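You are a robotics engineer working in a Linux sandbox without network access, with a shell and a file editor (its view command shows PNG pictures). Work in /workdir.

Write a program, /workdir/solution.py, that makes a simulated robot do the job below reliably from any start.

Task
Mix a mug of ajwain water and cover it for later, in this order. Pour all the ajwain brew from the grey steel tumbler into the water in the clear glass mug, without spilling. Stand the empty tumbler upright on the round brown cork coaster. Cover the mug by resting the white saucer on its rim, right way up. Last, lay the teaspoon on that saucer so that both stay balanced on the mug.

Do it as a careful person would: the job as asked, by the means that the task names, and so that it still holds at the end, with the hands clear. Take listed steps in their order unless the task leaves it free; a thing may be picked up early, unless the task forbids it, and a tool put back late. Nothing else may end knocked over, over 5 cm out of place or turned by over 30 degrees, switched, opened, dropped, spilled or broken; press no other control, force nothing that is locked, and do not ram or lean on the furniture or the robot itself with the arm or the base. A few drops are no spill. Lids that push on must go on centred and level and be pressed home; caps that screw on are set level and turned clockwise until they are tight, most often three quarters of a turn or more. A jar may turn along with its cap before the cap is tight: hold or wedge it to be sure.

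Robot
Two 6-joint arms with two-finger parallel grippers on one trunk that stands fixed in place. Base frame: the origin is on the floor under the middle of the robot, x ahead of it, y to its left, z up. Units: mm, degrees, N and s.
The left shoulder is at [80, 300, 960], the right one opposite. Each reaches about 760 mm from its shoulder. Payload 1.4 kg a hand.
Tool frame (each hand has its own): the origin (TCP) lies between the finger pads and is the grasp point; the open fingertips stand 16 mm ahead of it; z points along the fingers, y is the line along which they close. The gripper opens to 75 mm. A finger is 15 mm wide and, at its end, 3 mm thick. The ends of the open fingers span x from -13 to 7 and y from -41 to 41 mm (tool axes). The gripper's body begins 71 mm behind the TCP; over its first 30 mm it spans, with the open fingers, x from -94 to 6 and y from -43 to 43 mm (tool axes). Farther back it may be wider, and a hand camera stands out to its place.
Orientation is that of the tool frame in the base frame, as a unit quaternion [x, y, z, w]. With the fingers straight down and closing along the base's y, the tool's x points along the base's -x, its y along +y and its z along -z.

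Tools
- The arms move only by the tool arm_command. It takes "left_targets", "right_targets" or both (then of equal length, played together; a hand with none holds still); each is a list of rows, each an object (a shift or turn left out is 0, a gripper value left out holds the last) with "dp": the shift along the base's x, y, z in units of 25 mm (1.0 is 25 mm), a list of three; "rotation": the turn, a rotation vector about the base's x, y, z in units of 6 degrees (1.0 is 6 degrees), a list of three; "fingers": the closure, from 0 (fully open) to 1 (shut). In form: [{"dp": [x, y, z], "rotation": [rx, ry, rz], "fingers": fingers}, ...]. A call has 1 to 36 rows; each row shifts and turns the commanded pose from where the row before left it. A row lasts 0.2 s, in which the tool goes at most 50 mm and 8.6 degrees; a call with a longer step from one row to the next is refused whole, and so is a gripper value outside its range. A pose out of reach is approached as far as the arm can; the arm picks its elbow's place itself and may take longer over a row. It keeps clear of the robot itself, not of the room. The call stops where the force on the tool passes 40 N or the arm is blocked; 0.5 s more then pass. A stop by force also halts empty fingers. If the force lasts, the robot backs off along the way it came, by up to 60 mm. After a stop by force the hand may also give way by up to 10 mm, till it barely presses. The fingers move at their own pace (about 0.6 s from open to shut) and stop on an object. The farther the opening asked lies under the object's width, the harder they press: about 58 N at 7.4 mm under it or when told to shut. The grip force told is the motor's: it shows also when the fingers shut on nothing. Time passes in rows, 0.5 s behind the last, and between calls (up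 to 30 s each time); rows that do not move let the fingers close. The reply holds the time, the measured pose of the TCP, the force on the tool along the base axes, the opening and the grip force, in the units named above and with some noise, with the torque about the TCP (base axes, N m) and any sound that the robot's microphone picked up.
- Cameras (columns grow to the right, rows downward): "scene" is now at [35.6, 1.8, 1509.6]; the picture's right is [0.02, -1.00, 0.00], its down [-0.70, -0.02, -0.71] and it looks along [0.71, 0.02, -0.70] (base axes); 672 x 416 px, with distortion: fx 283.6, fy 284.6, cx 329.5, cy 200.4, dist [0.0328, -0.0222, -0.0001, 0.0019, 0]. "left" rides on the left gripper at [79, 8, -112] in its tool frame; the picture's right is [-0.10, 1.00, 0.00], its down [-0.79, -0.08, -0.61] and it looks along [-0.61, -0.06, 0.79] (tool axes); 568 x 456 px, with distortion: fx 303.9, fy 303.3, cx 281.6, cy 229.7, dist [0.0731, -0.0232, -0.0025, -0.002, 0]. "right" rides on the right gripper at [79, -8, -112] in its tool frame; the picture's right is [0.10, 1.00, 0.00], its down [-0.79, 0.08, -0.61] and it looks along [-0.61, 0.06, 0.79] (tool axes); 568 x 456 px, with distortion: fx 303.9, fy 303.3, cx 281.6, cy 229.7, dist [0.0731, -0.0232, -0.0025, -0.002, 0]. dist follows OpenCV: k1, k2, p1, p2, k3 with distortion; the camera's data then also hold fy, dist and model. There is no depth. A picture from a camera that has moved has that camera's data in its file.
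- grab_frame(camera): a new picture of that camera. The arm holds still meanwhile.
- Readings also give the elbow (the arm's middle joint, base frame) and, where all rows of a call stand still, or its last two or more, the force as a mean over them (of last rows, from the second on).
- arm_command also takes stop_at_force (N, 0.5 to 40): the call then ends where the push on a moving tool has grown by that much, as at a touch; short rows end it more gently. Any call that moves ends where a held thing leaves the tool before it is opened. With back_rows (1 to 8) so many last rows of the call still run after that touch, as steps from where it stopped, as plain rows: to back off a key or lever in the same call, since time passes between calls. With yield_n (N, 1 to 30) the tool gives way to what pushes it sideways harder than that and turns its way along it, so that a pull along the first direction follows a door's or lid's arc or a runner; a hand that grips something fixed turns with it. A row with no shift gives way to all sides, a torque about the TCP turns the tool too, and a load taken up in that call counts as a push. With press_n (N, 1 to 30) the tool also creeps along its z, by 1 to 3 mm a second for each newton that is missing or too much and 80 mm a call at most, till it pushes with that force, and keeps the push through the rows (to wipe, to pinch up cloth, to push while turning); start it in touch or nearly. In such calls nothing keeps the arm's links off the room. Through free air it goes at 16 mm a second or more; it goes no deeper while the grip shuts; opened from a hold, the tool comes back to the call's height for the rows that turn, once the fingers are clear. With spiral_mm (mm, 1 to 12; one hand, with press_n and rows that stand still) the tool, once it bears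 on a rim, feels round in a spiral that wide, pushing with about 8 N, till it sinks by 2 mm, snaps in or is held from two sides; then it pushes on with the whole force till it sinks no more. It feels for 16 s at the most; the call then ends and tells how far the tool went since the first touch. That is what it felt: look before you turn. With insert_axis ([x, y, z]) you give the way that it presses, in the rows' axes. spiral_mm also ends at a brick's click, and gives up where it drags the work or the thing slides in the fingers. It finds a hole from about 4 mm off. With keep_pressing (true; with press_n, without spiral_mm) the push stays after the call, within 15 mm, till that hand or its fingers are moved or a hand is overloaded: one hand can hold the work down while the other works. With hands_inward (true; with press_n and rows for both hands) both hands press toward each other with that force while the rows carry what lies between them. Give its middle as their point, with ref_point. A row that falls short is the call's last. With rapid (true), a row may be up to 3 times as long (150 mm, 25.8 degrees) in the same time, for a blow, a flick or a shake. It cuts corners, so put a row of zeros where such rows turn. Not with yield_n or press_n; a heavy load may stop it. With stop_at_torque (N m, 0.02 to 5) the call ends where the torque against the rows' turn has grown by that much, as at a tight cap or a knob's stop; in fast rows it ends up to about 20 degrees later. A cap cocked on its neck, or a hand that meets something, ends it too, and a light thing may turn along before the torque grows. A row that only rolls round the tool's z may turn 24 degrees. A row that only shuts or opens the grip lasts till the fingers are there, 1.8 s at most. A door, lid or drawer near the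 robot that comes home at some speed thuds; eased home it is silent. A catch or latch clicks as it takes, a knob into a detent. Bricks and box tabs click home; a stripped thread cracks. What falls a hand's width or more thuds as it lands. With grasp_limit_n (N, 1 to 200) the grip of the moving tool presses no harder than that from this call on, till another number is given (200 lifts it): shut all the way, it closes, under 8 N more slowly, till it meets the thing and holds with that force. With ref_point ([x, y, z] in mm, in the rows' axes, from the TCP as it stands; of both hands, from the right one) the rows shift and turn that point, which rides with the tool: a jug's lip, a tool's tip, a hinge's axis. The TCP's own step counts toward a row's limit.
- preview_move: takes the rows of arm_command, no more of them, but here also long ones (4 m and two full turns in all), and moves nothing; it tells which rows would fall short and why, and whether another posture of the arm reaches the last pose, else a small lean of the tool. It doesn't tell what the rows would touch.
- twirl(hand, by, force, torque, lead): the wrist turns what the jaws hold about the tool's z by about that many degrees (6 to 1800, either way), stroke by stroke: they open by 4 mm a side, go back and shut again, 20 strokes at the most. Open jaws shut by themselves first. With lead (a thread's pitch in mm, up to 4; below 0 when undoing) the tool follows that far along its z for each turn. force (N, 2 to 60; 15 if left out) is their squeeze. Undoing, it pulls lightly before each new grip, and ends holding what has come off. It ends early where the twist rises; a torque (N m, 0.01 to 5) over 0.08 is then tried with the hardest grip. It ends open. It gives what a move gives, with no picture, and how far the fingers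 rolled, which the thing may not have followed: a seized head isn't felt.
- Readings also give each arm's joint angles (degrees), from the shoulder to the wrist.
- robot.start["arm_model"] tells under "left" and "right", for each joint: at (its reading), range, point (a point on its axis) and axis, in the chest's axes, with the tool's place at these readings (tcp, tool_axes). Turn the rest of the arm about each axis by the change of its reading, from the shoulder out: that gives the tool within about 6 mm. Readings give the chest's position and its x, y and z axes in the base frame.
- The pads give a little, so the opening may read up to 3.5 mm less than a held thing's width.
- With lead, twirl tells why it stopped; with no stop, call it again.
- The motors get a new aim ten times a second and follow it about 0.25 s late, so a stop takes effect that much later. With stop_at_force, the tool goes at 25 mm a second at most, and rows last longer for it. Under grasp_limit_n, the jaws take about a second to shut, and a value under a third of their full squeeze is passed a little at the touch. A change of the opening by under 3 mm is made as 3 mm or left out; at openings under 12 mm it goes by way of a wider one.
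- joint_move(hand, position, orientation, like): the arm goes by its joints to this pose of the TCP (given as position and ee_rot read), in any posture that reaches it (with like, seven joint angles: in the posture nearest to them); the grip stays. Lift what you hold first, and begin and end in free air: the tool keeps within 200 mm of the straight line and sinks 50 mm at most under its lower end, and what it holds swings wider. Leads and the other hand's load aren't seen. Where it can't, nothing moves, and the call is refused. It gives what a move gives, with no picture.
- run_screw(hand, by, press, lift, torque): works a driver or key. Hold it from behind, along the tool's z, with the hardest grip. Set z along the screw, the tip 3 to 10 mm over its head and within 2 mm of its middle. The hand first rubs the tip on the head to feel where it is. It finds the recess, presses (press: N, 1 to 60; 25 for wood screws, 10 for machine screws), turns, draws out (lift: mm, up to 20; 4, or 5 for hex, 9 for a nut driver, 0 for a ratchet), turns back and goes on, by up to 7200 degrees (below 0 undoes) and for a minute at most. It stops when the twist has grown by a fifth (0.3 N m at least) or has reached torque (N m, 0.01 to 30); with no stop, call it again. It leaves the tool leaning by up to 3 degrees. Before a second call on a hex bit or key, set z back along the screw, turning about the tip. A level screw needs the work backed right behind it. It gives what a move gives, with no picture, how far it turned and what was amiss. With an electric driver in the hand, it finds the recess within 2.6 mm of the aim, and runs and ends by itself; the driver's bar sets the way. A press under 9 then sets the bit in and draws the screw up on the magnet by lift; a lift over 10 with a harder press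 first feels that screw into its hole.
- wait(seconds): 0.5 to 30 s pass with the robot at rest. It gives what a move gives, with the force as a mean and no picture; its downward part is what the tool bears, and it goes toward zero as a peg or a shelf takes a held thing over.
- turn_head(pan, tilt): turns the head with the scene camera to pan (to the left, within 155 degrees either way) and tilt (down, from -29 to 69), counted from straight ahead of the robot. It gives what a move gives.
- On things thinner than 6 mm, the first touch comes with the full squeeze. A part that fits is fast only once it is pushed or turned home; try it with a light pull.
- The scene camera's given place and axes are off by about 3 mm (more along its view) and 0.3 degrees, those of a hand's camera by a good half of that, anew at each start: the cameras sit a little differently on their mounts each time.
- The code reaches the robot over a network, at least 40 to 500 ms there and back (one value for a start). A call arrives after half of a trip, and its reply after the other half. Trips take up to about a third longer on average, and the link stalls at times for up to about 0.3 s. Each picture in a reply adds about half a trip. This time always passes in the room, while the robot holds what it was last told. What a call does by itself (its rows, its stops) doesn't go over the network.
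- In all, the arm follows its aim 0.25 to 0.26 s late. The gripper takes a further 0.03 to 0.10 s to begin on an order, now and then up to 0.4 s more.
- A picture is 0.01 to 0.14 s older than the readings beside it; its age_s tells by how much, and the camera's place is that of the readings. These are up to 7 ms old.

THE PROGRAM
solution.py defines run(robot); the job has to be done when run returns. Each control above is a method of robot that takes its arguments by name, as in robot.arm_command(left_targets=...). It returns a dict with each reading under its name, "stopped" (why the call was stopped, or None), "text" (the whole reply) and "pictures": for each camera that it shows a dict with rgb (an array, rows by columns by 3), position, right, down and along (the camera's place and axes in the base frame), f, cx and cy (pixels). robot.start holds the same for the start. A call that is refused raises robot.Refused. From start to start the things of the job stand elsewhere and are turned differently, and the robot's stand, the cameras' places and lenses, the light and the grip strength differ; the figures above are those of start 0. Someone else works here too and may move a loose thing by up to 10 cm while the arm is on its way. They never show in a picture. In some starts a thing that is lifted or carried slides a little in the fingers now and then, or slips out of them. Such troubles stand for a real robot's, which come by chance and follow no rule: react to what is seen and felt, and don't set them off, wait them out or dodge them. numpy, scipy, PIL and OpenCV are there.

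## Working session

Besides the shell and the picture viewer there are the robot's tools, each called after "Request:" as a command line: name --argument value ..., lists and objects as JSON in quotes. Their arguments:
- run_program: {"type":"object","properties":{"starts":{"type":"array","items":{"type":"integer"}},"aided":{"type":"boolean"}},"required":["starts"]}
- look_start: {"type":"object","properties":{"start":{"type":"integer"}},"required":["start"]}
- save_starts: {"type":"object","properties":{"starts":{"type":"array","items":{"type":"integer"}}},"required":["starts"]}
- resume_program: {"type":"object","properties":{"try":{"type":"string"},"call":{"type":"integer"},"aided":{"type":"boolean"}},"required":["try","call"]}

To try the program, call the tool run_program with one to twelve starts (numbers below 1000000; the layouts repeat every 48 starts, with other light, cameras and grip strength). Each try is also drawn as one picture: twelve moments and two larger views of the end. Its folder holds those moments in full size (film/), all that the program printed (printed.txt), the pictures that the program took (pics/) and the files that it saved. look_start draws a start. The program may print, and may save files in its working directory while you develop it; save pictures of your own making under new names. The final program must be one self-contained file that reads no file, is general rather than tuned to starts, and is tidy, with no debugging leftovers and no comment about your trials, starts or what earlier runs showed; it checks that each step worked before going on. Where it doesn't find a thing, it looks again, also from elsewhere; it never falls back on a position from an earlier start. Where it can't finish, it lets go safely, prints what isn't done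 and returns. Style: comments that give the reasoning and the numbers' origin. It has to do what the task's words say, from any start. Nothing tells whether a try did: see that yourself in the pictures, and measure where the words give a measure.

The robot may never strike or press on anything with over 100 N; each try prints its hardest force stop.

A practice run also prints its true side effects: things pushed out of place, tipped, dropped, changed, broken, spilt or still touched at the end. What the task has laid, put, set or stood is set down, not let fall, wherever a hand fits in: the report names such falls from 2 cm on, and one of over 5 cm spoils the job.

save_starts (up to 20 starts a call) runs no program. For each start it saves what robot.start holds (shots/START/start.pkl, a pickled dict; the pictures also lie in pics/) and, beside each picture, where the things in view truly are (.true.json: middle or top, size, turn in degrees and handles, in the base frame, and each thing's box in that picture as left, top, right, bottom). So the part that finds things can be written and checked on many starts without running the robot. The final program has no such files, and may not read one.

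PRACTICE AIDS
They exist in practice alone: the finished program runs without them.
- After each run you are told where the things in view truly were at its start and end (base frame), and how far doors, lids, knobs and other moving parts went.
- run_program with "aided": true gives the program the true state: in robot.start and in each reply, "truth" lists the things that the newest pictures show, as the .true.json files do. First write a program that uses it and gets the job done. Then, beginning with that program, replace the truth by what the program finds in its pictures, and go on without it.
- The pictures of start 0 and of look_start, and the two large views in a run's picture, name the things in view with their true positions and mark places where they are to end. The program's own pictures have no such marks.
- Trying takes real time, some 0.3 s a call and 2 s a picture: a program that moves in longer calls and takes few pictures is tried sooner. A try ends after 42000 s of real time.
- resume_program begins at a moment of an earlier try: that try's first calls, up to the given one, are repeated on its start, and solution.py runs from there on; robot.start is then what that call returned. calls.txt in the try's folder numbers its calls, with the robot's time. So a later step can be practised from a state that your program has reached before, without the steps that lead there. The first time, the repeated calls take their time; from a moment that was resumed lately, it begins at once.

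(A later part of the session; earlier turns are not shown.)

```bash
cd /workdir && ls && wc -l src/*.py && cat src/p1.py src/p2.py
```

```text
dev
pics
runs
shots
solution.py
src
src_v1
src_v2
start0
  233 src/p1.py
  390 src/p2.py
  203 src/p3.py
  485 src/p4.py
 1311 total
import contextlib
import copy
import itertools

import cv2
import numpy as np
from scipy.spatial import KDTree
from scipy.spatial.transform import Rotation

# Units: mm, degrees, N. Poses are 4x4 matrices; most helpers take whole stacks of them.
COUNTER = 910.0                        # height of the worktop
SIDES = {"left": 1, "right": -1}       # sign of each shoulder's y
OPEN = 75.0                            # the gripper's full opening


class Trouble(Exception):
    """A step cannot be carried out, or did not work."""


# ---------------------------------------------------------------- geometry

def shift(x=0.0, y=0.0, z=0.0):
    x, y, z = np.broadcast_arrays(x, y, z)
    pose = np.broadcast_to(np.eye(4), x.shape + (4, 4)).copy()
    pose[..., :3, 3] = np.stack([x, y, z], -1)
    return pose


def turn(axis, degrees):
    i, j = {"x": (1, 2), "y": (2, 0), "z": (0, 1)}[axis]
    angle = np.radians(degrees)
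    pose = shift(0 * angle)
    pose[..., i, i] = pose[..., j, j] = np.cos(angle)
    pose[..., j, i], pose[..., i, j] = np.sin(angle), -np.sin(angle)
    return pose


def nudge(step):
    """The pose that is a shift (first three numbers) and a rotation vector (last three)."""
    step = np.asarray(step, float)
    pose = shift(step[..., 0], step[..., 1], step[..., 2])
    pose[..., :3, :3] = Rotation.from_rotvec(step[..., 3:6], degrees=True).as_matrix()
    return pose


def step_of(pose):
    """The inverse of nudge."""
    return np.concatenate([place(pose), Rotation.from_matrix(pose[..., :3, :3]).as_rotvec(degrees=True)], -1)


def inverse(pose):
    return np.linalg.inv(pose)


def carry(pose, points):
    return np.asarray(points, float) @ np.swapaxes(pose[..., :3, :3], -1, -2) + pose[..., None, :3, 3]


def place(pose):
    return pose[..., :3, 3]


def lean(pose):
    """Angle of the pose's z axis from the vertical."""
    return np.degrees(np.arccos(np.clip(pose[..., 2, 2], -1, 1)))


def bearing(vector):
    return np.degrees(np.arctan2(vector[..., 1], vector[..., 0]))


def wrap(degrees):
    return (degrees + 180) % 360 - 180


def length(vector):
    return np.linalg.norm(vector, axis=-1)


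def grid(*axes):
    """Every combination of the given values, as one flat array for each axis."""
    return [a.ravel().astype(float) for a in np.meshgrid(*axes, indexing="ij")]


def arc(radius, height, start=-180, end=180, count=48):
    angle = np.radians(start + (end - start) * (np.arange(count) + 0.5) / count)
    return np.column_stack([radius * np.cos(angle), radius * np.sin(angle), np.full(count, float(height))])


def aim(heading, pitch, roll=0.0):
    """Tool orientation: fingers along the heading, pitched below the horizontal. At roll 0 they
    close sideways and the hand camera hangs underneath."""
    return turn("z", heading) @ turn("y", pitch) @ turn("x", roll) @ turn("y", 90.0)


def read_pose(reply, hand):
    pose = shift(*reply[hand + "_position"])
    pose[:3, :3] = Rotation.from_quat(reply[hand + "_ee_rot"]).as_matrix()
    return pose


class Picture:
    """One frame with its lens. The pose is the one given with it, errors included."""

    def __init__(self, camera, data):
        self.camera = camera
        self.rgb = cv2.GaussianBlur(np.asarray(data["rgb"], np.float32), (0, 0), 0.7)
        self.pose = shift(*data["position"])
        axes = np.column_stack([data["right"], data["down"], data["along"]])
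        self.pose[:3, :3] = Rotation.from_matrix(axes).as_matrix()
        self.focal = np.array([data["f"], data["fy"]], float)
        self.centre = np.array([data["cx"], data["cy"]], float)
        self.dist = np.array(data["dist"], float)
        self.size = np.array(self.rgb.shape[1::-1])
        self.log = log = np.log(self.rgb + 10)       # logarithms: the same contrast in any light
        edginess = cv2.GaussianBlur(np.hypot(*np.gradient(log, axis=(0, 1))).max(2), (0, 0), 0.8)
        self.channels = np.dstack([log.mean(2), log[..., 0] - log[..., 2], edginess])

    def contrast(self, kind, inner, outer):
        """The step across a thing's edge between pairs of pixels; a clear one is about 1 or more."""
        if kind.endswith("side"):                    # may be lighter or darker than what is behind it
            return 1.5 * length(sample(self.log, inner) - sample(self.log, outer))
        if kind in ("saucer", "coaster"):            # white, and orange
            return (sample(self.rgb, inner) - sample(self.rgb, outer)) @ (
                [0.0033] * 3 if kind == "saucer" else [0.02, 0, -0.02])
        return (sample(self.log, inner) - sample(self.log, outer)).mean(-1) * (2 if kind == "tumbler" else 3)

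    def pixels(self, points):
        """Where points, given in the camera's own frame, show. Those behind it land far outside."""
        depth = np.maximum(points[..., 2], 1.0)
        x, y = points[..., 0] / depth, points[..., 1] / depth
        k1, k2, p1, p2, k3 = self.dist
        r2 = np.minimum(x * x + y * y, 2.5)          # the lens polynomial only holds in the picture
        gain = 1 + r2 * (k1 + r2 * (k2 + r2 * k3))
        bent = [x * gain + 2 * p1 * x * y + p2 * (r2 + 2 * x * x), y * gain + 2 * p2 * x * y + p1 * (r2 + 2 * y * y)]
        return np.stack(bent, -1) * self.focal + self.centre

    def inside(self, pixels, border=3):
        return ((pixels > border) & (pixels < self.size - 1 - border)).all(-1)


def sample(image, pixels):
    """The image's values at any array of pixel places, interpolated."""
    flat = pixels.reshape(-1, 2).astype(np.float32)
    rows = np.pad(flat, ((0, 1024 - len(flat) % 1024), (0, 0))).reshape(-1, 1024, 2)   # remap wants a 2-D map
    values = cv2.remap(image, rows, None, cv2.INTER_LINEAR, borderMode=cv2.BORDER_REPLICATE)
    return values.reshape((-1,) + image.shape[2:])[:len(flat)].reshape(pixels.shape[:-1] + image.shape[2:])


# ---------------------------------------------------------------- kinematics

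class Chain:
    """One arm in closed form. A posture is six angles: the heading of the arm's plane, the pitch of
    the upper arm, the bends of the elbow and of the wrist in that plane, the wrist's yaw and roll."""

    def __init__(self, model, chest):
        real = [0, 1, 3, 4, 5, 6]                    # the list of seven holds one dummy joint
        points = np.array(model["point"])[real] + chest
        axes = np.array(model["axis"])[real]
        tool = shift(*(np.array(model["tcp"]) + chest))
        tool[:3, :3] = Rotation.from_matrix(np.array(model["tool_axes"]).T).as_matrix()
        wrist = points[5] + axes[5] * ((points[4] - points[5]) @ axes[5])    # where the last two axes cross
        self.base = np.r_[points[0, :2], points[1, 2]]
        self.links = [length(a - b) for a, b in itertools.pairwise([self.base, *points[1:4], wrist])]
        self.flange = shift(*-carry(inverse(tool), [wrist])[0])
        posture = self.solve(tool)[0]
        frames = self.frames(posture)
        sense = np.sign([axis @ frame[:3, k] for axis, frame, k in zip(axes, frames, (2, 1, 1, 1, 2, 0))])
        ends = posture[:, None] + sense[:, None] * (np.array(model["range"])[real] - np.array(model["at"])[real, None])
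        self.low, self.high = ends.min(1), ends.max(1)
        self.low[2] = 16.0     # a straighter elbow is all but singular, and would add only 5 mm of reach

    def frames(self, posture):
        """The frames after each of the six joints, and the tool's."""
        angle = np.moveaxis(posture, -1, 0)
        frames = [shift(*self.base) @ turn("z", angle[0])]
        for link, axis, value in zip(self.links + [0.0], "yyyzx", angle[1:]):
            frames.append(frames[-1] @ shift(link) @ turn(axis, value))
        return frames + [frames[-1] @ turn("y", 90.0) @ self.flange]

    def solve(self, tool, least_bend=0.0):
        """The elbow-up posture nearest to a tool pose, and how far the arm is too short for it."""
        wrist = tool @ inverse(self.flange)
        offset = place(wrist) - self.base
        heading = bearing(offset)
        m = turn("z", -heading) @ wrist @ turn("y", -90.0)
        pitch = np.arctan2(-m[..., 2, 0], m[..., 0, 0])
        yaw = np.arcsin(np.clip(m[..., 1, 0], -1, 1))
        roll = np.arctan2(-m[..., 1, 2], m[..., 1, 1])
        shoulder, upper, fore, last = self.links
        out = length(offset[..., :2]) - shoulder - last * np.cos(pitch)
        up = offset[..., 2] + last * np.sin(pitch)
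        span = np.hypot(out, up)
        straightest = np.cos(np.radians(least_bend))
        elbow = np.arccos(np.clip((span ** 2 - upper ** 2 - fore ** 2) / (2 * upper * fore), -1, straightest))
        short = np.maximum(span - np.sqrt(upper ** 2 + fore ** 2 + 2 * upper * fore * straightest), 0)
        lift = -np.arctan2(up, out) - np.arctan2(fore * np.sin(elbow), upper + fore * np.cos(elbow))
        angles = np.degrees(np.stack([lift, elbow, pitch - lift - elbow, yaw, roll], -1))
        return np.concatenate([heading[..., None], wrap(angles)], -1), short

    def slack(self, posture):
        """Degrees left to the nearest joint limit."""
        return np.minimum(posture - self.low, self.high - posture).min(-1)

    def bend(self, posture, error, load):
        """What the joints truly stand beyond their readings: a zero error each (error[:6]), and sag
        under the weight's torque (error[6:10], degrees per N m, for the joints that carry it)."""
        frames = self.frames(posture)
        joints = [place(f) for f in frames]
        hand = place(frames[6] @ shift(-44, 0, -100))
        # Rough weights of upper arm, forearm, wrist and hand; the sag rates were fitted with these.
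        weights = [((joints[1] + joints[2]) / 2, 14), ((joints[2] + joints[3]) / 2, 10), (joints[4], 8),
                   (hand, 7), (joints[6], load)]
        bend = error[..., :6] + 0 * posture
        for joint, axis in ((1, 1), (2, 1), (3, 1), (4, 2)):
            lever = sum(newtons * (point - joints[joint]) for point, newtons in weights[joint - 1:]) / 1000
            about = frames[joint][..., :3, axis]
            torque = lever[..., 0] * about[..., 1] - lever[..., 1] * about[..., 0]
            bend[..., joint] += error[..., 5 + joint] * torque
        return bend

    def footing(self, error):
        """How the arm's mount is shifted (error[10:13]) and tipped (error[13:15])."""
        return shift(*self.base) @ nudge(error[..., 10:16] * [1, 1, 1, 1, 1, 0]) @ shift(*-self.base)

    def true_pose(self, posture, error, load):
        return self.footing(error) @ self.frames(posture + self.bend(posture, error, load))[-1]

    def true_posture(self, tool, error, load):
        """The readings at which the tool truly has this pose, and their slack (below 0: no such)."""
        posture, short = self.solve(inverse(self.footing(error)) @ tool, self.low[2])
        posture = posture - self.bend(posture, error, load)
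        return posture, np.where(short > 0, -short, self.slack(posture))


# ---------------------------------------------------------------- what things look like

# Each thing's frame stands on its foot; the teaspoon's x runs from handle to bowl. For keeping clear
# and for what hides what, a thing is a few upright drums: (place along x, radius, bottom, top).
DRUMS = {
    "saucer": [(0, 75, 13, 20), (0, 50, 0, 13)],
    "coaster": [(0, 50, 0, 6)],
    "tumbler": [(0, 38, 0, 93)],
    "mug": [(0, 39, 0, 90)],
    "teaspoon": [(x, 12, 0, 14) for x in range(-66, 20, 17)] + [(42, 17, 0, 15), (58, 17, 0, 15)],
}
HEIGHT = {name: drums[0][3] for name, drums in DRUMS.items()}
DISH = [30, 75, 76], [5, 19, -50]                     # radii and heights of the saucer's upper side
GREY, WARMTH, EDGINESS = range(3)                     # the channels of a Picture


def hull(name):
    """Points that enclose a thing."""
    return np.vstack([arc(radius, z, count=16) + [x, 0, 0] for x, radius, bottom, top in DRUMS[name]
                      for z in np.linspace(bottom, top, 2 + top // 40)])


def walls(radius, low, high, count, x=0.0):
    return np.array([[x, side * radius, z] for side in (1, -1) for z in np.linspace(low, high, count)])


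def spoon_bowl(half_length, half_width):
    return arc(1, 8, count=12) * [half_length, half_width, 1] + [50, 0, 0]


def spoon_handle(beside):
    """Both edges of the handle, which narrows and arches up toward the bowl, or lines beside them."""
    x = np.linspace(-68, 18, 12)
    y, z = np.interp(x, [-68, 5], [4.4, 2]) + beside, np.interp(x, [-68, -45, 5], [3, 5, 13])
    return np.vstack([np.column_stack([x, side * y, z]) for side in (1, -1)])


# What tells each thing from the dark worktop: (weight, channel, full contrast, points, points, ...).
# The first points must outshine the others, one by one. For round things x points away from the eye.
PROBES = {
    "saucer": [(0.6, GREY, 1.0, arc(69, 18, count=20), arc(82, 19, count=20)),
               (0.4, GREY, 1.0, arc(30, 6, count=10), arc(88, 19, count=10))],
    "coaster": [(0.5, WARMTH, 0.35, arc(44, 6, count=20), arc(57, 4, count=20)),
                (0.3, GREY, 0.8, arc(44, 6, count=20), arc(57, 4, count=20)),
                (0.2, WARMTH, 0.35, arc(20, 6, count=8), arc(62, 4, count=8))],
    # The steel wall mirrors the worktop, but the flared lip shines: broad beyond, as a thin line in front.
    "tumbler": [(0.3, GREY, 0.7, arc(35.5, 91, -90, 90, 12), arc(25, 91, -90, 90, 12)),
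                (0.2, GREY, 0.5, arc(35.5, 91, -90, 90, 12), arc(46, 91, -90, 90, 12)),
                (0.5, GREY, 0.5, *[arc(radius, 93, 90, 270, 12) for radius in (36, 27, 45)])],
    # Glass and water are a shade lighter than the worktop, most of all at the thick foot.
    "mug": [(0.4, GREY, 0.5, arc(34, 4, 100, 260, 12), arc(45, 0, 100, 260, 12)),
            (0.3, GREY, 0.4, walls(35, 12, 75, 5), walls(45, 12, 75, 5)),
            (0.2, GREY, 0.4, arc(18, 25, count=10), arc(70, 25, count=10)),
            (0.1, GREY, 0.15, arc(37, 90, -80, 80, 10), arc(47, 90, -80, 80, 10))],
    # The bowl always mirrors something bright; the handle may be light or dark, but has edges.
    "teaspoon": [(0.4, GREY, 0.7, spoon_bowl(11, 7), spoon_bowl(34, 24), spoon_bowl(-34, -24)),
                 (0.15, EDGINESS, 0.08, spoon_bowl(20, 13), spoon_bowl(36, 28), spoon_bowl(-36, -28)),
                 (0.45, EDGINESS, 0.05, spoon_handle(0), spoon_handle(11), spoon_handle(11) * [1, -1, 1])],
    "bright spot": [(1.0, GREY, 0.8, arc(7, 8, count=12), arc(30, 5, count=12), arc(-30, 5, count=12))],
}
# The least score of a thing in plain view. Other things in a kitchen stay below it or fail the outline.
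LEAST_SCORE = {"saucer": 0.7, "coaster": 0.5, "tumbler": 0.45, "mug": 0.62, "teaspoon": 0.62}
ON_WORKTOP = [5, 5, 0.3, 0.1, 0.1, 0]                 # the spread of a thing that has just been found


def looks(name, eye):
    """How a thing's edges show from a place in its frame: from low down, they do not stand against the worktop."""
< truncated lines 318-388 >
..., self.SCENE_SPREAD)
        self.chain, self.posture, self.opening, self.load, self.seat = {}, {}, {}, {}, {}
        for hand in SIDES:
            self.reset(hand, self.ARM_SPREAD, self.ARM_MEAN)
            self.chain[hand] = Chain(start["arm_model"][hand], np.array(start["chest position"]))
            self.seat[hand] = inverse(read_pose(start, hand)) @ Picture(hand, start["pictures"][hand]).pose
            self.load[hand] = 0.0
        self.anchor, self.holder = {}, {}            # a known thing's pose, in the room or in its holder
        self.read(start)

    def read(self, reply):
        for hand in SIDES:
            if hand + "_position" in reply:
                self.posture[hand] = self.chain[hand].solve(read_pose(reply, hand))[0]
                self.opening[hand] = reply[hand + "_grip_width"]

    def reset(self, key, spread, mean=0.0):
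        slots = self.slots[key]
        self.state[slots] = mean
        self.cov[slots] = self.cov[:, slots] = 0
        self.cov[slots, slots] = np.square(spread)

    def put(self, name, pose, spread, holder=None):
        """Takes a thing to be at this pose in the room; from now on it rides with its holder. The
        spread is along and about the holder's axes, or else its own."""
        self.anchor[name] = inverse(self.tool(holder)) @ pose if holder else pose
        self.holder[name] = holder
        self.reset(name, spread)

    def part(self, key, state=None):
        return (self.state if state is None else state)[..., self.slots[key]]

    def tool(self, hand, state=None):
        return self.chain[hand].true_pose(self.posture[hand], self.part(hand, state), self.load[hand])

    def grip(self, name, state=None):
        """A held thing's pose in the tool frame."""
        return nudge(self.part(name, state)) @ self.anchor[name]

    def pose(self, name, state=None):
        if self.holder[name]:
            return self.tool(self.holder[name], state) @ self.grip(name, state)
        return self.anchor[name] @ nudge(self.part(name, state))

    def drop(self, name):
        """Takes a thing that has left the hand to stand right under where it was."""
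        x, y, z = place(self.pose(name))
        tops = [place(self.pose(other))[2] + HEIGHT[other] for other in ("coaster", "mug")
                if length(place(self.pose(other))[:2] - [x, y]) < 35 and name != "teaspoon"]
        self.load[self.holder[name]] = 0.0
        self.put(name, shift(x, y, max([COUNTER, *tops])) @ turn("z", bearing(self.pose(name)[:3, 0])), ON_WORKTOP)

    def eye(self, picture, state=None):
        if picture.camera == "scene":
            return picture.pose @ nudge(self.part("scene", state))
        seat = self.seat[picture.camera] @ nudge(self.part(picture.camera, state)[..., 15:])
        return self.tool(picture.camera, state) @ seat @ nudge(self.part("play", state))

    def body(self, hand, posture, opening):
        """Corners of the blocks of a hand and its arm, for one posture or a stack of them."""
        chain, error = self.chain[hand], self.part(hand)
        frames = chain.frames(posture + chain.bend(posture, error, self.load[hand]))
        links = [[[x, y, z] for x in (0, span) for y in (-33, 33) for z in (-33, 33)] for span in chain.links[1:]]
        parts = [(frames[6], block) for block in blocks(opening, SIDES[hand])] + list(zip(frames[1:4], links))
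        return np.stack([carry(chain.footing(error) @ frame, block) for frame, block in parts], -3)

    def gap(self, name, points, drums=None):
        """How far points are from a thing."""
        local = carry(inverse(self.pose(name)), points)
        gaps = []
        for x, radius, bottom, top in drums or DRUMS[name]:
            out = np.hypot(local[..., 0] - x, local[..., 1]) - radius
            up = np.maximum(local[..., 2] - top, bottom - local[..., 2])
            gaps.append(np.hypot(np.maximum(out, 0), np.maximum(up, 0)) + np.minimum(np.maximum(out, up), 0))
        return np.min(gaps, 0)

    # ------------------------------------------------------------ pictures

    def develop(self, camera, data):
        """A picture, with the part of it marked that the arms leave free."""
        picture = Picture(camera, data)
        self.reset("play", self.PLAY)
        picture.free = np.ones(picture.rgb.shape[:2], np.uint8)
        to_camera = inverse(self.eye(picture))
        for hand in SIDES:
            for corners in carry(to_camera, self.body(hand, self.posture[hand], self.opening[hand])):
                if corners[:, 2].min() > 5:
                    cv2.fillConvexPoly(picture.free, cv2.convexHull(picture.pixels(corners).astype(np.int32)), 0)
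        picture.free = cv2.erode(picture.free, np.ones((13, 13))).astype(np.float32)
        return picture

    def visible(self, picture, name, points):
        """Which points in the room show in the picture, unhidden by arms and other things."""
        eye = self.eye(picture)
        pixels = picture.pixels(carry(inverse(eye), points))
        shows = picture.inside(pixels, 6) & (sample(picture.free, pixels) > 0.5)
        sight = place(eye) - points
        reach = np.minimum(np.arange(8, 300, 8)[:, None], length(sight)) / length(sight)
        for other in self.anchor:
            if other not in (name, "teaspoon"):      # that is too thin to hide anything
                shows &= self.gap(other, points + reach[..., None] * sight).min(0) > 0
        return shows

    def project(self, picture, name, kind, state):
        """A thing's outline in the picture: pixels, outward normals, and how the pixels move with the state."""
        states = state + 0.01 * np.vstack([np.zeros(len(state)), np.eye(len(state))])
        seen = inverse(self.eye(picture, states)) @ self.pose(name, states)
        points, outward, along = outline(kind, place(inverse(seen[0])))
        pixels = picture.pixels(carry(seen, points))
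        out, tangent = (picture.pixels(carry(seen[0], points + 0.1 * way)) - pixels[0] for way in (outward, along))
        normals = tangent[:, ::-1] * [1, -1] / (length(tangent)[:, None] + 1e-9)
        normals *= np.sign((normals * out).sum(1))[:, None]
        pixels += self.part("blur", states)[..., None] * normals
        return points, pixels[0], normals, (pixels[1:] - pixels[0]) / 0.01

    def fit(self, picture, name):
        """Fits a thing's outline to the picture, and keeps what that tells if it fits well.
        True: seen. False: not where it should be. None: too little of it is in view to say."""
        least = 0.3 if self.holder[name] else 0.4
        self.reset("blur", 0.35)                     # glare widens a bright thing by a part of a pixel
        kind = looks(name, place(inverse(self.pose(name)) @ self.eye(picture)))
        points, pixels, normals, slopes = self.project(picture, name, kind, self.state)
        shows = self.visible(picture, name, carry(self.pose(name), points))
        if shows.mean() < least:
            return None

        # First the outline is tried all over the three ways in which it is most in doubt.
        rows = (slopes * normals).sum(-1).T[shows]
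        variances, modes = (part[..., -3:] for part in np.linalg.eigh(rows @ self.cov @ rows.T))
        ways = (self.cov @ rows.T @ modes / np.sqrt(variances)).T
        swings = np.sqrt(2 * variances / len(rows))  # pixels that the outline moves for one spread
        width = np.clip(0.3 * length(swings), 1.5, 5)
        counts = np.minimum(np.round(4.5 * swings / width), 14)
        trials = np.column_stack(grid(*[np.arange(-count, count + 1) * 3.5 / (count + 0.3) for count in counts]))
        spots = pixels[shows] + np.tensordot(trials @ ways, slopes[:, shows], 1)
        steps = picture.contrast(kind, spots - width * normals[shows], spots + width * normals[shows])
        state = self.state + trials[np.argmax(np.clip(steps, -0.3, 1).mean(1) - 0.004 * length(trials) ** 2)] @ ways

        # Then each point is drawn to the strongest edge across it, within a shrinking range.
        for reach in np.maximum(2.5 * width * 0.65 ** np.arange(6), 2.0):
            points, pixels, normals, slopes = self.project(picture, name, kind, state)
            shows = self.visible(picture, name, carry(self.eye(picture) @ inverse(self.eye(picture, state))
                                                      @ self.pose(name, state), points))
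            offsets = np.arange(-reach, reach + 0.1, 0.25)
            spots = pixels[:, None] + normals[:, None] * offsets[:, None]
            steps = picture.contrast(kind, spots - normals[:, None], spots + normals[:, None])
            best = steps.argmax(1)
            miss = offsets[best]
            found = shows & (steps.max(1) > 0.2) & (best > 0) & (best < len(offsets) - 1)
            weights = found / (1 + (2 * miss / reach) ** 4)
            rows = (slopes * normals).sum(-1).T
            pull = self.cov @ rows.T * weights
            damping = np.eye(len(state)) + pull @ rows
            miss_before = miss + rows @ (state - self.state)
            state = self.state + np.linalg.solve(damping, pull @ miss_before)
        if shows.mean() < least:
            return None
        moved = rows @ (state - self.state)
        surprise = (weights * moved) @ (miss_before - moved)     # the correction in spreads, squared
        self.last = (found & (np.abs(miss) < 1.3)).sum() / shows.sum(), surprise
        if (found & (np.abs(miss) < 1.3)).sum() < 0.65 * shows.sum() or surprise > 40:
            return False
        self.state, self.cov = state, np.linalg.solve(damping, self.cov)
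        return True

    def match(self, picture, name, poses, probes, enough=1.0):
        """How well a thing would explain the picture at each of many poses, from -1 to 1. A full score
        needs this share of the probes to be in view."""
        seen = (inverse(self.eye(picture)) @ poses).astype(np.float32)
        usable = picture.free.copy()
        for other in self.anchor:                    # what shows another thing says nothing of this one
            if other != name:
                corners = carry(inverse(self.eye(picture)) @ self.pose(other), hull(other))
                if corners[:, 2].min() > 5:
                    cv2.fillConvexPoly(usable, cv2.convexHull(picture.pixels(corners).astype(np.int32)), 0)
        image = np.dstack([picture.channels, usable])
        score = share = 0
        for weight, channel, full, inner, *outers in probes:
            pixels = picture.pixels(np.stack([carry(seen, points) for points in (inner, *outers)]))
            values = sample(image, pixels)
            usable = (values[..., 3] * picture.inside(pixels)).min(0)
            contrast = (values[0, ..., channel] - values[1:, ..., channel]) / full
            score += weight * (np.clip(contrast.min(0), -1, 1) * usable).mean(-1)
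            share += weight * usable.mean(-1)
        return score / np.maximum(share, enough)

    def spoon_near(self, picture, pose):
        """The best pose of the teaspoon near a given one, and its score."""
        for size in (1.0, 0.3):
            x, y, yaw = grid(*[np.linspace(-10, 10, 9) * size] * 3)
            poses = pose @ shift(x, y) @ turn("z", yaw)
            scores = self.match(picture, "teaspoon", poses, PROBES["teaspoon"], enough=0.65)
            good = np.maximum(scores - scores.max() + 0.04, 0)       # the peak is flat: take its middle
            pose = pose @ shift(*np.average([x, y], 1, good)) @ turn("z", np.average(yaw, 0, good))
        return pose, scores.max()

    def check(self, picture, name):
        """Like fit, for any thing."""
        if name != "teaspoon":
            return self.fit(picture, name)
        points = carry(self.pose(name), np.vstack([spoon_handle(4), spoon_bowl(28, 20)]))
        sight = place(self.eye(picture)) - place(self.pose(name))
        if (points[:, 2].mean() > COUNTER + 20 or self.holder[name] or sight[2] < 0.42 * length(sight)
                or self.visible(picture, name, points).mean() < 0.8):
            return None                              # it only stands out on the worktop, and seen from above
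        pose, score = self.spoon_near(picture, self.pose(name))
        if score > 0.5:
            self.put(name, pose, ON_WORKTOP)
        return bool(score > 0.5)

    def find(self, picture, name, anywhere=False):
        """Searches for a thing about where it last was, or on all the worktop within reach."""
        x, y = grid(np.arange(260, 900, 4), np.arange(-600, 600, 4))
        near, levels = np.hypot(x - 60, np.abs(y) - 300) < (680 if name == "teaspoon" else 830), {COUNTER}
        if name in self.anchor and not anywhere:     # others move it by 10 cm; the teaspoon's bowl is 5 cm off
            last = place(self.pose(name))
            near = length(np.column_stack([x, y]) - last[:2]) < 170
            if name != "teaspoon" and last[2] > COUNTER + 3:
                levels.add(last[2])
        spots = np.vstack([shift(x[near], y[near], level) for level in levels])
        poses = spots @ turn("z", bearing(place(spots) - place(self.eye(picture))))
        if name == "teaspoon":                       # try it every way round about the likeliest bowls
            bowls = np.argsort(-self.match(picture, name, poses, PROBES["bright spot"]))[:300]
            poses = (poses[bowls, None] @ turn("z", np.arange(0.0, 360, 4)) @ shift(-50)).reshape(-1, 4, 4)
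        scores = self.match(picture, name, poses, PROBES[name])
        before = copy.deepcopy((self.state, self.cov, self.anchor, self.holder))
        while scores.max() > LEAST_SCORE[name]:
            best = poses[scores.argmax()]
            self.put(name, best, ON_WORKTOP)
            if self.check(picture, name):
                return True
            scores[length(place(poses) - place(best)) < 40] = 0
        self.state, self.cov, self.anchor, self.holder = before
        return False

    def colours(self, picture, name, points):
        """The logarithms of red, green and blue at those points of a thing that are in view."""
        points = carry(self.pose(name), points)
        pixels = picture.pixels(carry(inverse(self.eye(picture)), points))
        return sample(picture.log, pixels)[self.visible(picture, name, points)]

    def water_colour(self, picture):
        """The hue of the water in the mug, as two colour differences; not numbers if it is hidden."""
        colours = self.colours(picture, "mug", np.vstack([arc(22, z, count=12) for z in (25, 35, 45)]))
        return np.median(np.diff(colours), 0) if len(colours) > 8 else np.full(2, np.nan)

    def dark_share(self, picture):
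        """The share of the saucer's dish that something darker than its white covers."""
        dish = np.vstack([arc(radius, np.interp(radius, *DISH), count=2 * radius) for radius in range(3, 64, 3)])
        grey = self.colours(picture, "saucer", dish).mean(1)
        return (grey < np.median(grey) - 0.12).sum() / len(dish) if len(grey) else 0.0
```

```bash
cd /workdir && cat src/p3.py
```

```text
# ---------------------------------------------------------------- moving an arm

def mesh(*counts):
    """Weights that turn the eight corners of a block into a lattice of points through it."""
    weights = np.ones((1, 1))
    for count in counts:
        share = np.linspace(0, 1, count)
        weights = np.kron(weights, np.column_stack([1 - share, share]))
    return weights


def between(first, last, count):
    """Poses on the straight way from one to another, turning evenly."""
    step = step_of(inverse(first) @ last)
    return first @ nudge(np.linspace(0, 1, count)[:, None] * step)


def strides(poses):
    """The length of each step of a path; a degree counts as 4 mm."""
    steps = step_of(inverse(poses[:-1]) @ poses[1:])
    return np.maximum(length(steps[:, :3]), 4 * length(steps[:, 3:]))


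class Arm:
    """Moves one arm to true poses: past its joints' errors and friction, and clear of the things."""

    STICTION = np.array([0.25, 0.7, 0.75, 0.65, 0.3, 0.3])     # how far a joint's aim must lead it
    SOFTNESS = np.array([0.72, 0.72, 0.72, 5.7, 5.7, 5.7])     # degrees that a joint gives per N m
    LATTICE = mesh(4, 4, 3)

    def __init__(self, robot, world, hand):
        self.robot, self.world, self.hand = robot, world, hand
        self.chain = world.chain[hand]
        self.command = read_pose(robot.start, hand)             # rows are steps from this pose
        self.bearing = np.zeros(6)                              # its lead that holds up the load
        with contextlib.suppress(robot.Refused):                # a move on the spot makes the robot agree on it
            world.read(robot.joint_move(hand=hand, position=robot.start[hand + "_position"],
                                        orientation=robot.start[hand + "_ee_rot"],
                                        like=robot.start[hand + "_joint angles"]))

    @property
    def posture(self):
        return self.world.posture[self.hand]

    @property
    def pose(self):
        return self.world.tool(self.hand)

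    @property
    def opening(self):
        return self.world.opening[self.hand]

    @property
    def held(self):
        return next((name for name, holder in self.world.holder.items() if holder == self.hand), None)

    def heading(self, pose):
        """The direction from the shoulder to a pose."""
        return bearing(place(pose) - self.chain.base)

    def solve(self, poses):
        return self.chain.true_posture(poses, self.world.part(self.hand), self.world.load[self.hand])

    def poses(self, postures):
        return self.chain.true_pose(postures, self.world.part(self.hand), self.world.load[self.hand])

    def droop(self, posture):
        """How far the held thing's weight pulls the joints from their aim."""
        if not self.held:
            return np.zeros(6)
        frames = np.array(self.chain.frames(posture))
        middle = place(frames[6] @ self.world.grip(self.held) @ shift(0, 0, 0.4 * HEIGHT[self.held]))
        axes = frames[range(6), :3, [2, 1, 1, 1, 2, 0]]
        torques = np.cross(middle - place(frames[:6]), [0, 0, -self.world.load[self.hand] / 1000])
        return self.SOFTNESS * (torques * axes).sum(1)

    def send(self, rows, **options):
        reply = self.robot.arm_command(**{self.hand + "_targets": rows}, **options)
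        self.world.read(reply)
        if reply["stopped"]:                         # the rest of the rows was not played
            self.command, self.bearing = read_pose(reply, self.hand), np.zeros(6)
        name = self.held
        if name and (self.opening < LEAST_WIDTH[name] or "left the tool" in (reply["stopped"] or "")):
            self.world.drop(name)
            raise Trouble(f"the {name} slipped out of the fingers")
        if reply["stopped"]:
            raise Trouble(f"the {self.hand} arm was stopped ({reply['stopped']})")

    def fingers(self, opening, **options):
        self.send([{"fingers": 1 - opening / OPEN}] * 2, **options)

    def follow(self, path, pace):
        """Runs along postures at up to pace mm a row, easing in and out. A joint sticks until its aim
        leads it by a certain angle, so that lead is added in the direction in which it is to go."""
        path = np.vstack([self.posture, np.clip(path, self.chain.low, self.chain.high)])
        along = np.r_[0, np.cumsum(strides(self.chain.frames(path)[-1]) + 1e-6)]
        calls = int(along[-1] / (20 * pace)) + 1
        for start, end in itertools.pairwise(np.linspace(0, along[-1], calls + 1)):
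            count = int(1.6 * (end - start) / pace) + 2
            stations = start + (end - start) * (1 - np.cos(np.linspace(0, np.pi, count + 1))) / 2
            postures = np.column_stack([np.interp(stations, along, joint) for joint in path.T])
            lead = self.chain.solve(self.command)[0] - self.posture - self.bearing
            low, high = np.minimum(lead, -self.STICTION), np.maximum(lead, self.STICTION)
            rows = []
            for before, posture in itertools.pairwise(postures):
                lead = np.clip(lead + 4 * self.STICTION * (posture - before), low, high)   # reversed over half a degree
                self.bearing = -self.droop(posture)
                command = self.chain.frames(posture + lead + self.bearing)[-1]
                rotation = step_of(command @ inverse(self.command))[3:]
                rows.append({"dp": ((place(command) - place(self.command)) / 25).tolist(),
                             "rotation": (rotation / 6).tolist()})
                self.command = command
            self.send(rows + [{"dp": [0, 0, 0]}])

    def line(self, pose, pace=8):
        self.follow(self.solve(between(self.pose, pose, 12))[0][1:], pace)

    def settle(self, pose, within):
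        """Works off what friction has left of the way to a pose, as far as the joints' limits allow."""
        goal = np.clip(self.solve(pose)[0], self.chain.low, self.chain.high)
        for _ in range(5):
            if strides(self.poses(np.stack([self.posture, goal])))[0] < within:
                break
            self.follow(goal, 8)

    # ------------------------------------------------------------ keeping clear

    def other_arm(self):
        """Points that fill the other arm and what it holds, ready for asking distances."""
        world, hand = self.world, "right" if self.hand == "left" else "left"
        points = [(mesh(6, 4, 4) @ world.body(hand, world.posture[hand], world.opening[hand])).reshape(-1, 3)]
        points += [carry(world.pose(name), hull(name)) for name in world.anchor if world.holder[name] == hand]
        return KDTree(np.vstack(points))

    def gaps(self, postures, other_arm=None, opening=None, grip=None, skip=()):
        """For each posture, how far the arm with what it holds is from the worktop (first), from where
        the mug's handle may be (second), and from each thing and the other arm."""
        world = self.world
        corners = world.body(self.hand, postures, self.opening if opening is None else opening)
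        points = (self.LATTICE @ corners).reshape(len(postures), -1, 3)
        name, in_hand = grip or (self.held, self.held and world.grip(self.held))
        if name:
            points = np.concatenate([points, carry(self.poses(postures) @ in_hand, hull(name))], 1)
        far = np.full(points.shape[:2], 100.0)
        gaps = [np.where(points[..., 0] > 280, points[..., 2] - COUNTER, far),     # the worktop begins farther out
                world.gap("mug", points, [(0, 62, 0, 78)]) if "mug" in world.anchor else far,
                other_arm.query(points[:, ::5], distance_upper_bound=150)[0] - 50 if other_arm else far]
        gaps += [world.gap(other, points) for other in world.anchor if other not in (name, *skip)]
        return np.stack([gap.min(1) for gap in gaps], 1)

    def travel(self, pose, pace=30):
        """Goes to a pose, if need be by way of points above and behind both ends."""
        ends = np.stack([self.pose, pose])
        goal, slack = self.solve(pose)
        if slack < -3:
            raise Trouble(f"the {self.hand} arm does not reach that far")
        other_arm = self.other_arm()
        end_gaps = self.gaps(np.stack([self.posture, goal]), other_arm)

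        def leg(first, last, margin):
            """The postures between two poses, or None if the way is not clear."""
            count = int(strides(np.stack([first, last]))[0] / 15) + 2
            postures, slack = self.solve(between(first, last, count))
            if not self.held:                        # only what is held must stay level
                postures, slack = np.linspace(postures[0], postures[-1], count), slack[[0, -1]]
            # Close to its ends a way may be as tight as they are.
            away = length(place(self.poses(postures))[:, None] - place(ends))
            need = np.minimum(margin, (end_gaps + 0.01 * margin * away[..., None] - 2).min(1))
            return postures if slack.min() > -4 and (self.gaps(postures, other_arm) > need).all() else None

        def detour(pair):
            return strides(np.stack([ends[0], pair[0][0], pair[1][0], ends[1]])).sum()

        back, up = grid([0, 50, 110, 200], [0, 40, 90, 140, 190])
        for margin in (25, 12, 3):
            ways = []
            for end in ends:
                heading = np.radians(self.heading(end))
                vias = shift(-back * np.cos(heading), -back * np.sin(heading), up) @ end
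                ways.append([(via, postures) for via in vias if (postures := leg(end, via, margin)) is not None])
            for (first, out), (last, back_in) in sorted(itertools.product(*ways), key=detour):
                across = leg(first, last, margin)
                if across is not None:
                    return self.follow(np.vstack([out, across, back_in[::-1]]), pace)
        raise Trouble(f"no free way for the {self.hand} arm")

    def best(self, poses, cost, room=30, extra=None, **how):
        """The cheapest of many sequences of poses that the arm can follow clear of the things: its cost
        (infinite if there is none) and index. Too little room, or a joint near its limit, adds to the cost."""
        postures, slack = self.solve(poses)
        slack = slack.min(1)
        cost = np.where(slack > 0.3, cost + 2 * np.maximum(10 - slack, 0) + 0.1 * np.maximum(40 - slack, 0), np.inf)
        winner, lowest = None, np.inf
        for index in np.argsort(cost):
            if cost[index] >= lowest:
                break
            gaps = self.gaps(postures[index], **how)
            total = cost[index] + 3 * max(room - gaps[:, 1:].min(), 0) + (extra(poses[index]) if extra else 0)
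            if gaps[:, 0].min() > -2 and gaps[:, 2:].min() > 0.15 * room and total < lowest:
                winner, lowest = index, total
        return lowest, winner
```

```bash
cd /workdir && sed -n 80,160p src/p2.py
```

```text
    def sides(low_radius, high_radius):
        """Where the sight lines graze the wall."""
        radius = np.tile(np.linspace(low_radius, high_radius, 16), 2)
        grazed = np.arcsin(radius / max(length(eye[:2]), 45))
        points = walls(1, 6, 82, 16)
        points[:, 0], points[:, 1] = -radius * np.sin(grazed), points[:, 1] * radius * np.cos(grazed)
        return points, walls(1, 0, 0, 16), walls(0, 1, 1, 16)

    def rim(radius, height, near):
        """The near or the far part of a ring."""
        return ring(radius, height, 100, 260, 20) if near else ring(radius, height, -80, 80, 20)

    if kind == "saucer":
        edges = [ring(74.9, 18.8)]
    elif kind == "coaster":
        edges = [ring(49.7, 5.7, -90, 90, 36), ring(49.7, 1.0, 90, 270, 36)]
    elif kind == "coaster side":
        edges = [ring(49.7, 5.7)]
    elif kind == "tumbler":
        edges = [ring(38.0, 93.0)]
    elif kind == "tumbler side":
        edges = [rim(26.5, 0.2, eye[2] > 0), rim(37.5, 93.3, eye[2] < 93), sides(28.2, 33.1)]
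    else:
        edges = [ring(38.0, 1.5, 105, 255, 30), rim(38.8, 89.5, eye[2] < 90), sides(38.5, 38.5)]
    return [carry(turn("z", bearing(-eye)), np.vstack(part)) for part in zip(*edges)]


def blocks(opening, side):
    """The hand as six-sided blocks in the tool frame, each given by its corners."""
    def block(*faces):
        return [[x, y, z] for xs, ys, z in faces for x in xs for y in ys]

    parts = [block(((-94, 6), (-50, 50), -65), ((-94, 6), (-50, 50), -101)),                     # body
             block(((-80, -8), (-36, 36), -101), ((-80, -8), (-36, 36), -200)),                  # wrist
             block(*[((0, 92), (8 * side - 13, 8 * side + 13), z) for z in (-108, -136)])]       # camera
    for sign in (1, -1):                             # a finger is a wedge that flares at its root
        tip, waist, root = [((x, 7), sign * (opening / 2 + np.array([0, thick])), z)
                            for x, thick, z in ((-6, 3, 16), (-50, 19, -48), (-94, 25, -70))]
        parts += [block(tip, waist), block(waist, root)]
    return np.array(parts, float)


# ---------------------------------------------------------------- where everything is

class World:
    """One Kalman filter over all that is unknown: the errors of both arms and of the scene camera,
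    and the pose of each thing. Every picture refines them together, by the outlines that it shows."""

    ARM_MEAN = [0] * 6 + [0.04, 0.15, 0.15, 0.8] + [0, 0, 0, 0, -0.5] + [0] * 6
    # Joint zeros, sag rates, mount shift and tilt (see Chain), then the hand camera's seat.
    ARM_SPREAD = [1, 1.2, 1.8, 3, 2, 3, 0.02, 0.07, 0.15, 0.25, 14, 7, 7, 0.6, 0.6] + [1.7] * 3 + [0.18] * 3
    SCENE_SPREAD = [3, 3, 5, 0.3, 0.3, 0.3]
    PLAY = [0.5] * 3 + [0.12] * 3                    # what the arm model leaves unexplained in one picture

    def __init__(self, start):
        names = ["scene", "play", *DRUMS]
        self.slots = {"left": np.arange(21), "right": np.arange(21, 42), "blur": np.array([42])}
        self.slots.update({name: 43 + 6 * k + np.arange(6) for k, name in enumerate(names)})
        size = 43 + 6 * len(names)
        self.state, self.cov = np.zeros(size), np.zeros((size, size))
        self.reset("scene", self.SCENE_SPREAD)
        self.chain, self.posture, self.opening, self.load, self.seat = {}, {}, {}, {}, {}
        for hand in SIDES:
            self.reset(hand, self.ARM_SPREAD, self.ARM_MEAN)
            self.chain[hand] = Chain(start["arm_model"][hand], np.array(start["chest position"]))
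            self.seat[hand] = inverse(read_pose(start, hand)) @ Picture(hand, start["pictures"][hand]).pose
            self.load[hand] = 0.0
        self.anchor, self.holder = {}, {}            # a known thing's pose, in the room or in its holder
        self.read(start)

    def read(self, reply):
        for hand in SIDES:
            if hand + "_position" in reply:
                self.posture[hand] = self.chain[hand].solve(read_pose(reply, hand))[0]
                self.opening[hand] = reply[hand + "_grip_width"]

    def reset(self, key, spread, mean=0.0):
        slots = self.slots[key]
        self.state[slots] = mean
        self.cov[slots] = self.cov[:, slots] = 0
        self.cov[slots, slots] = np.square(spread)
```

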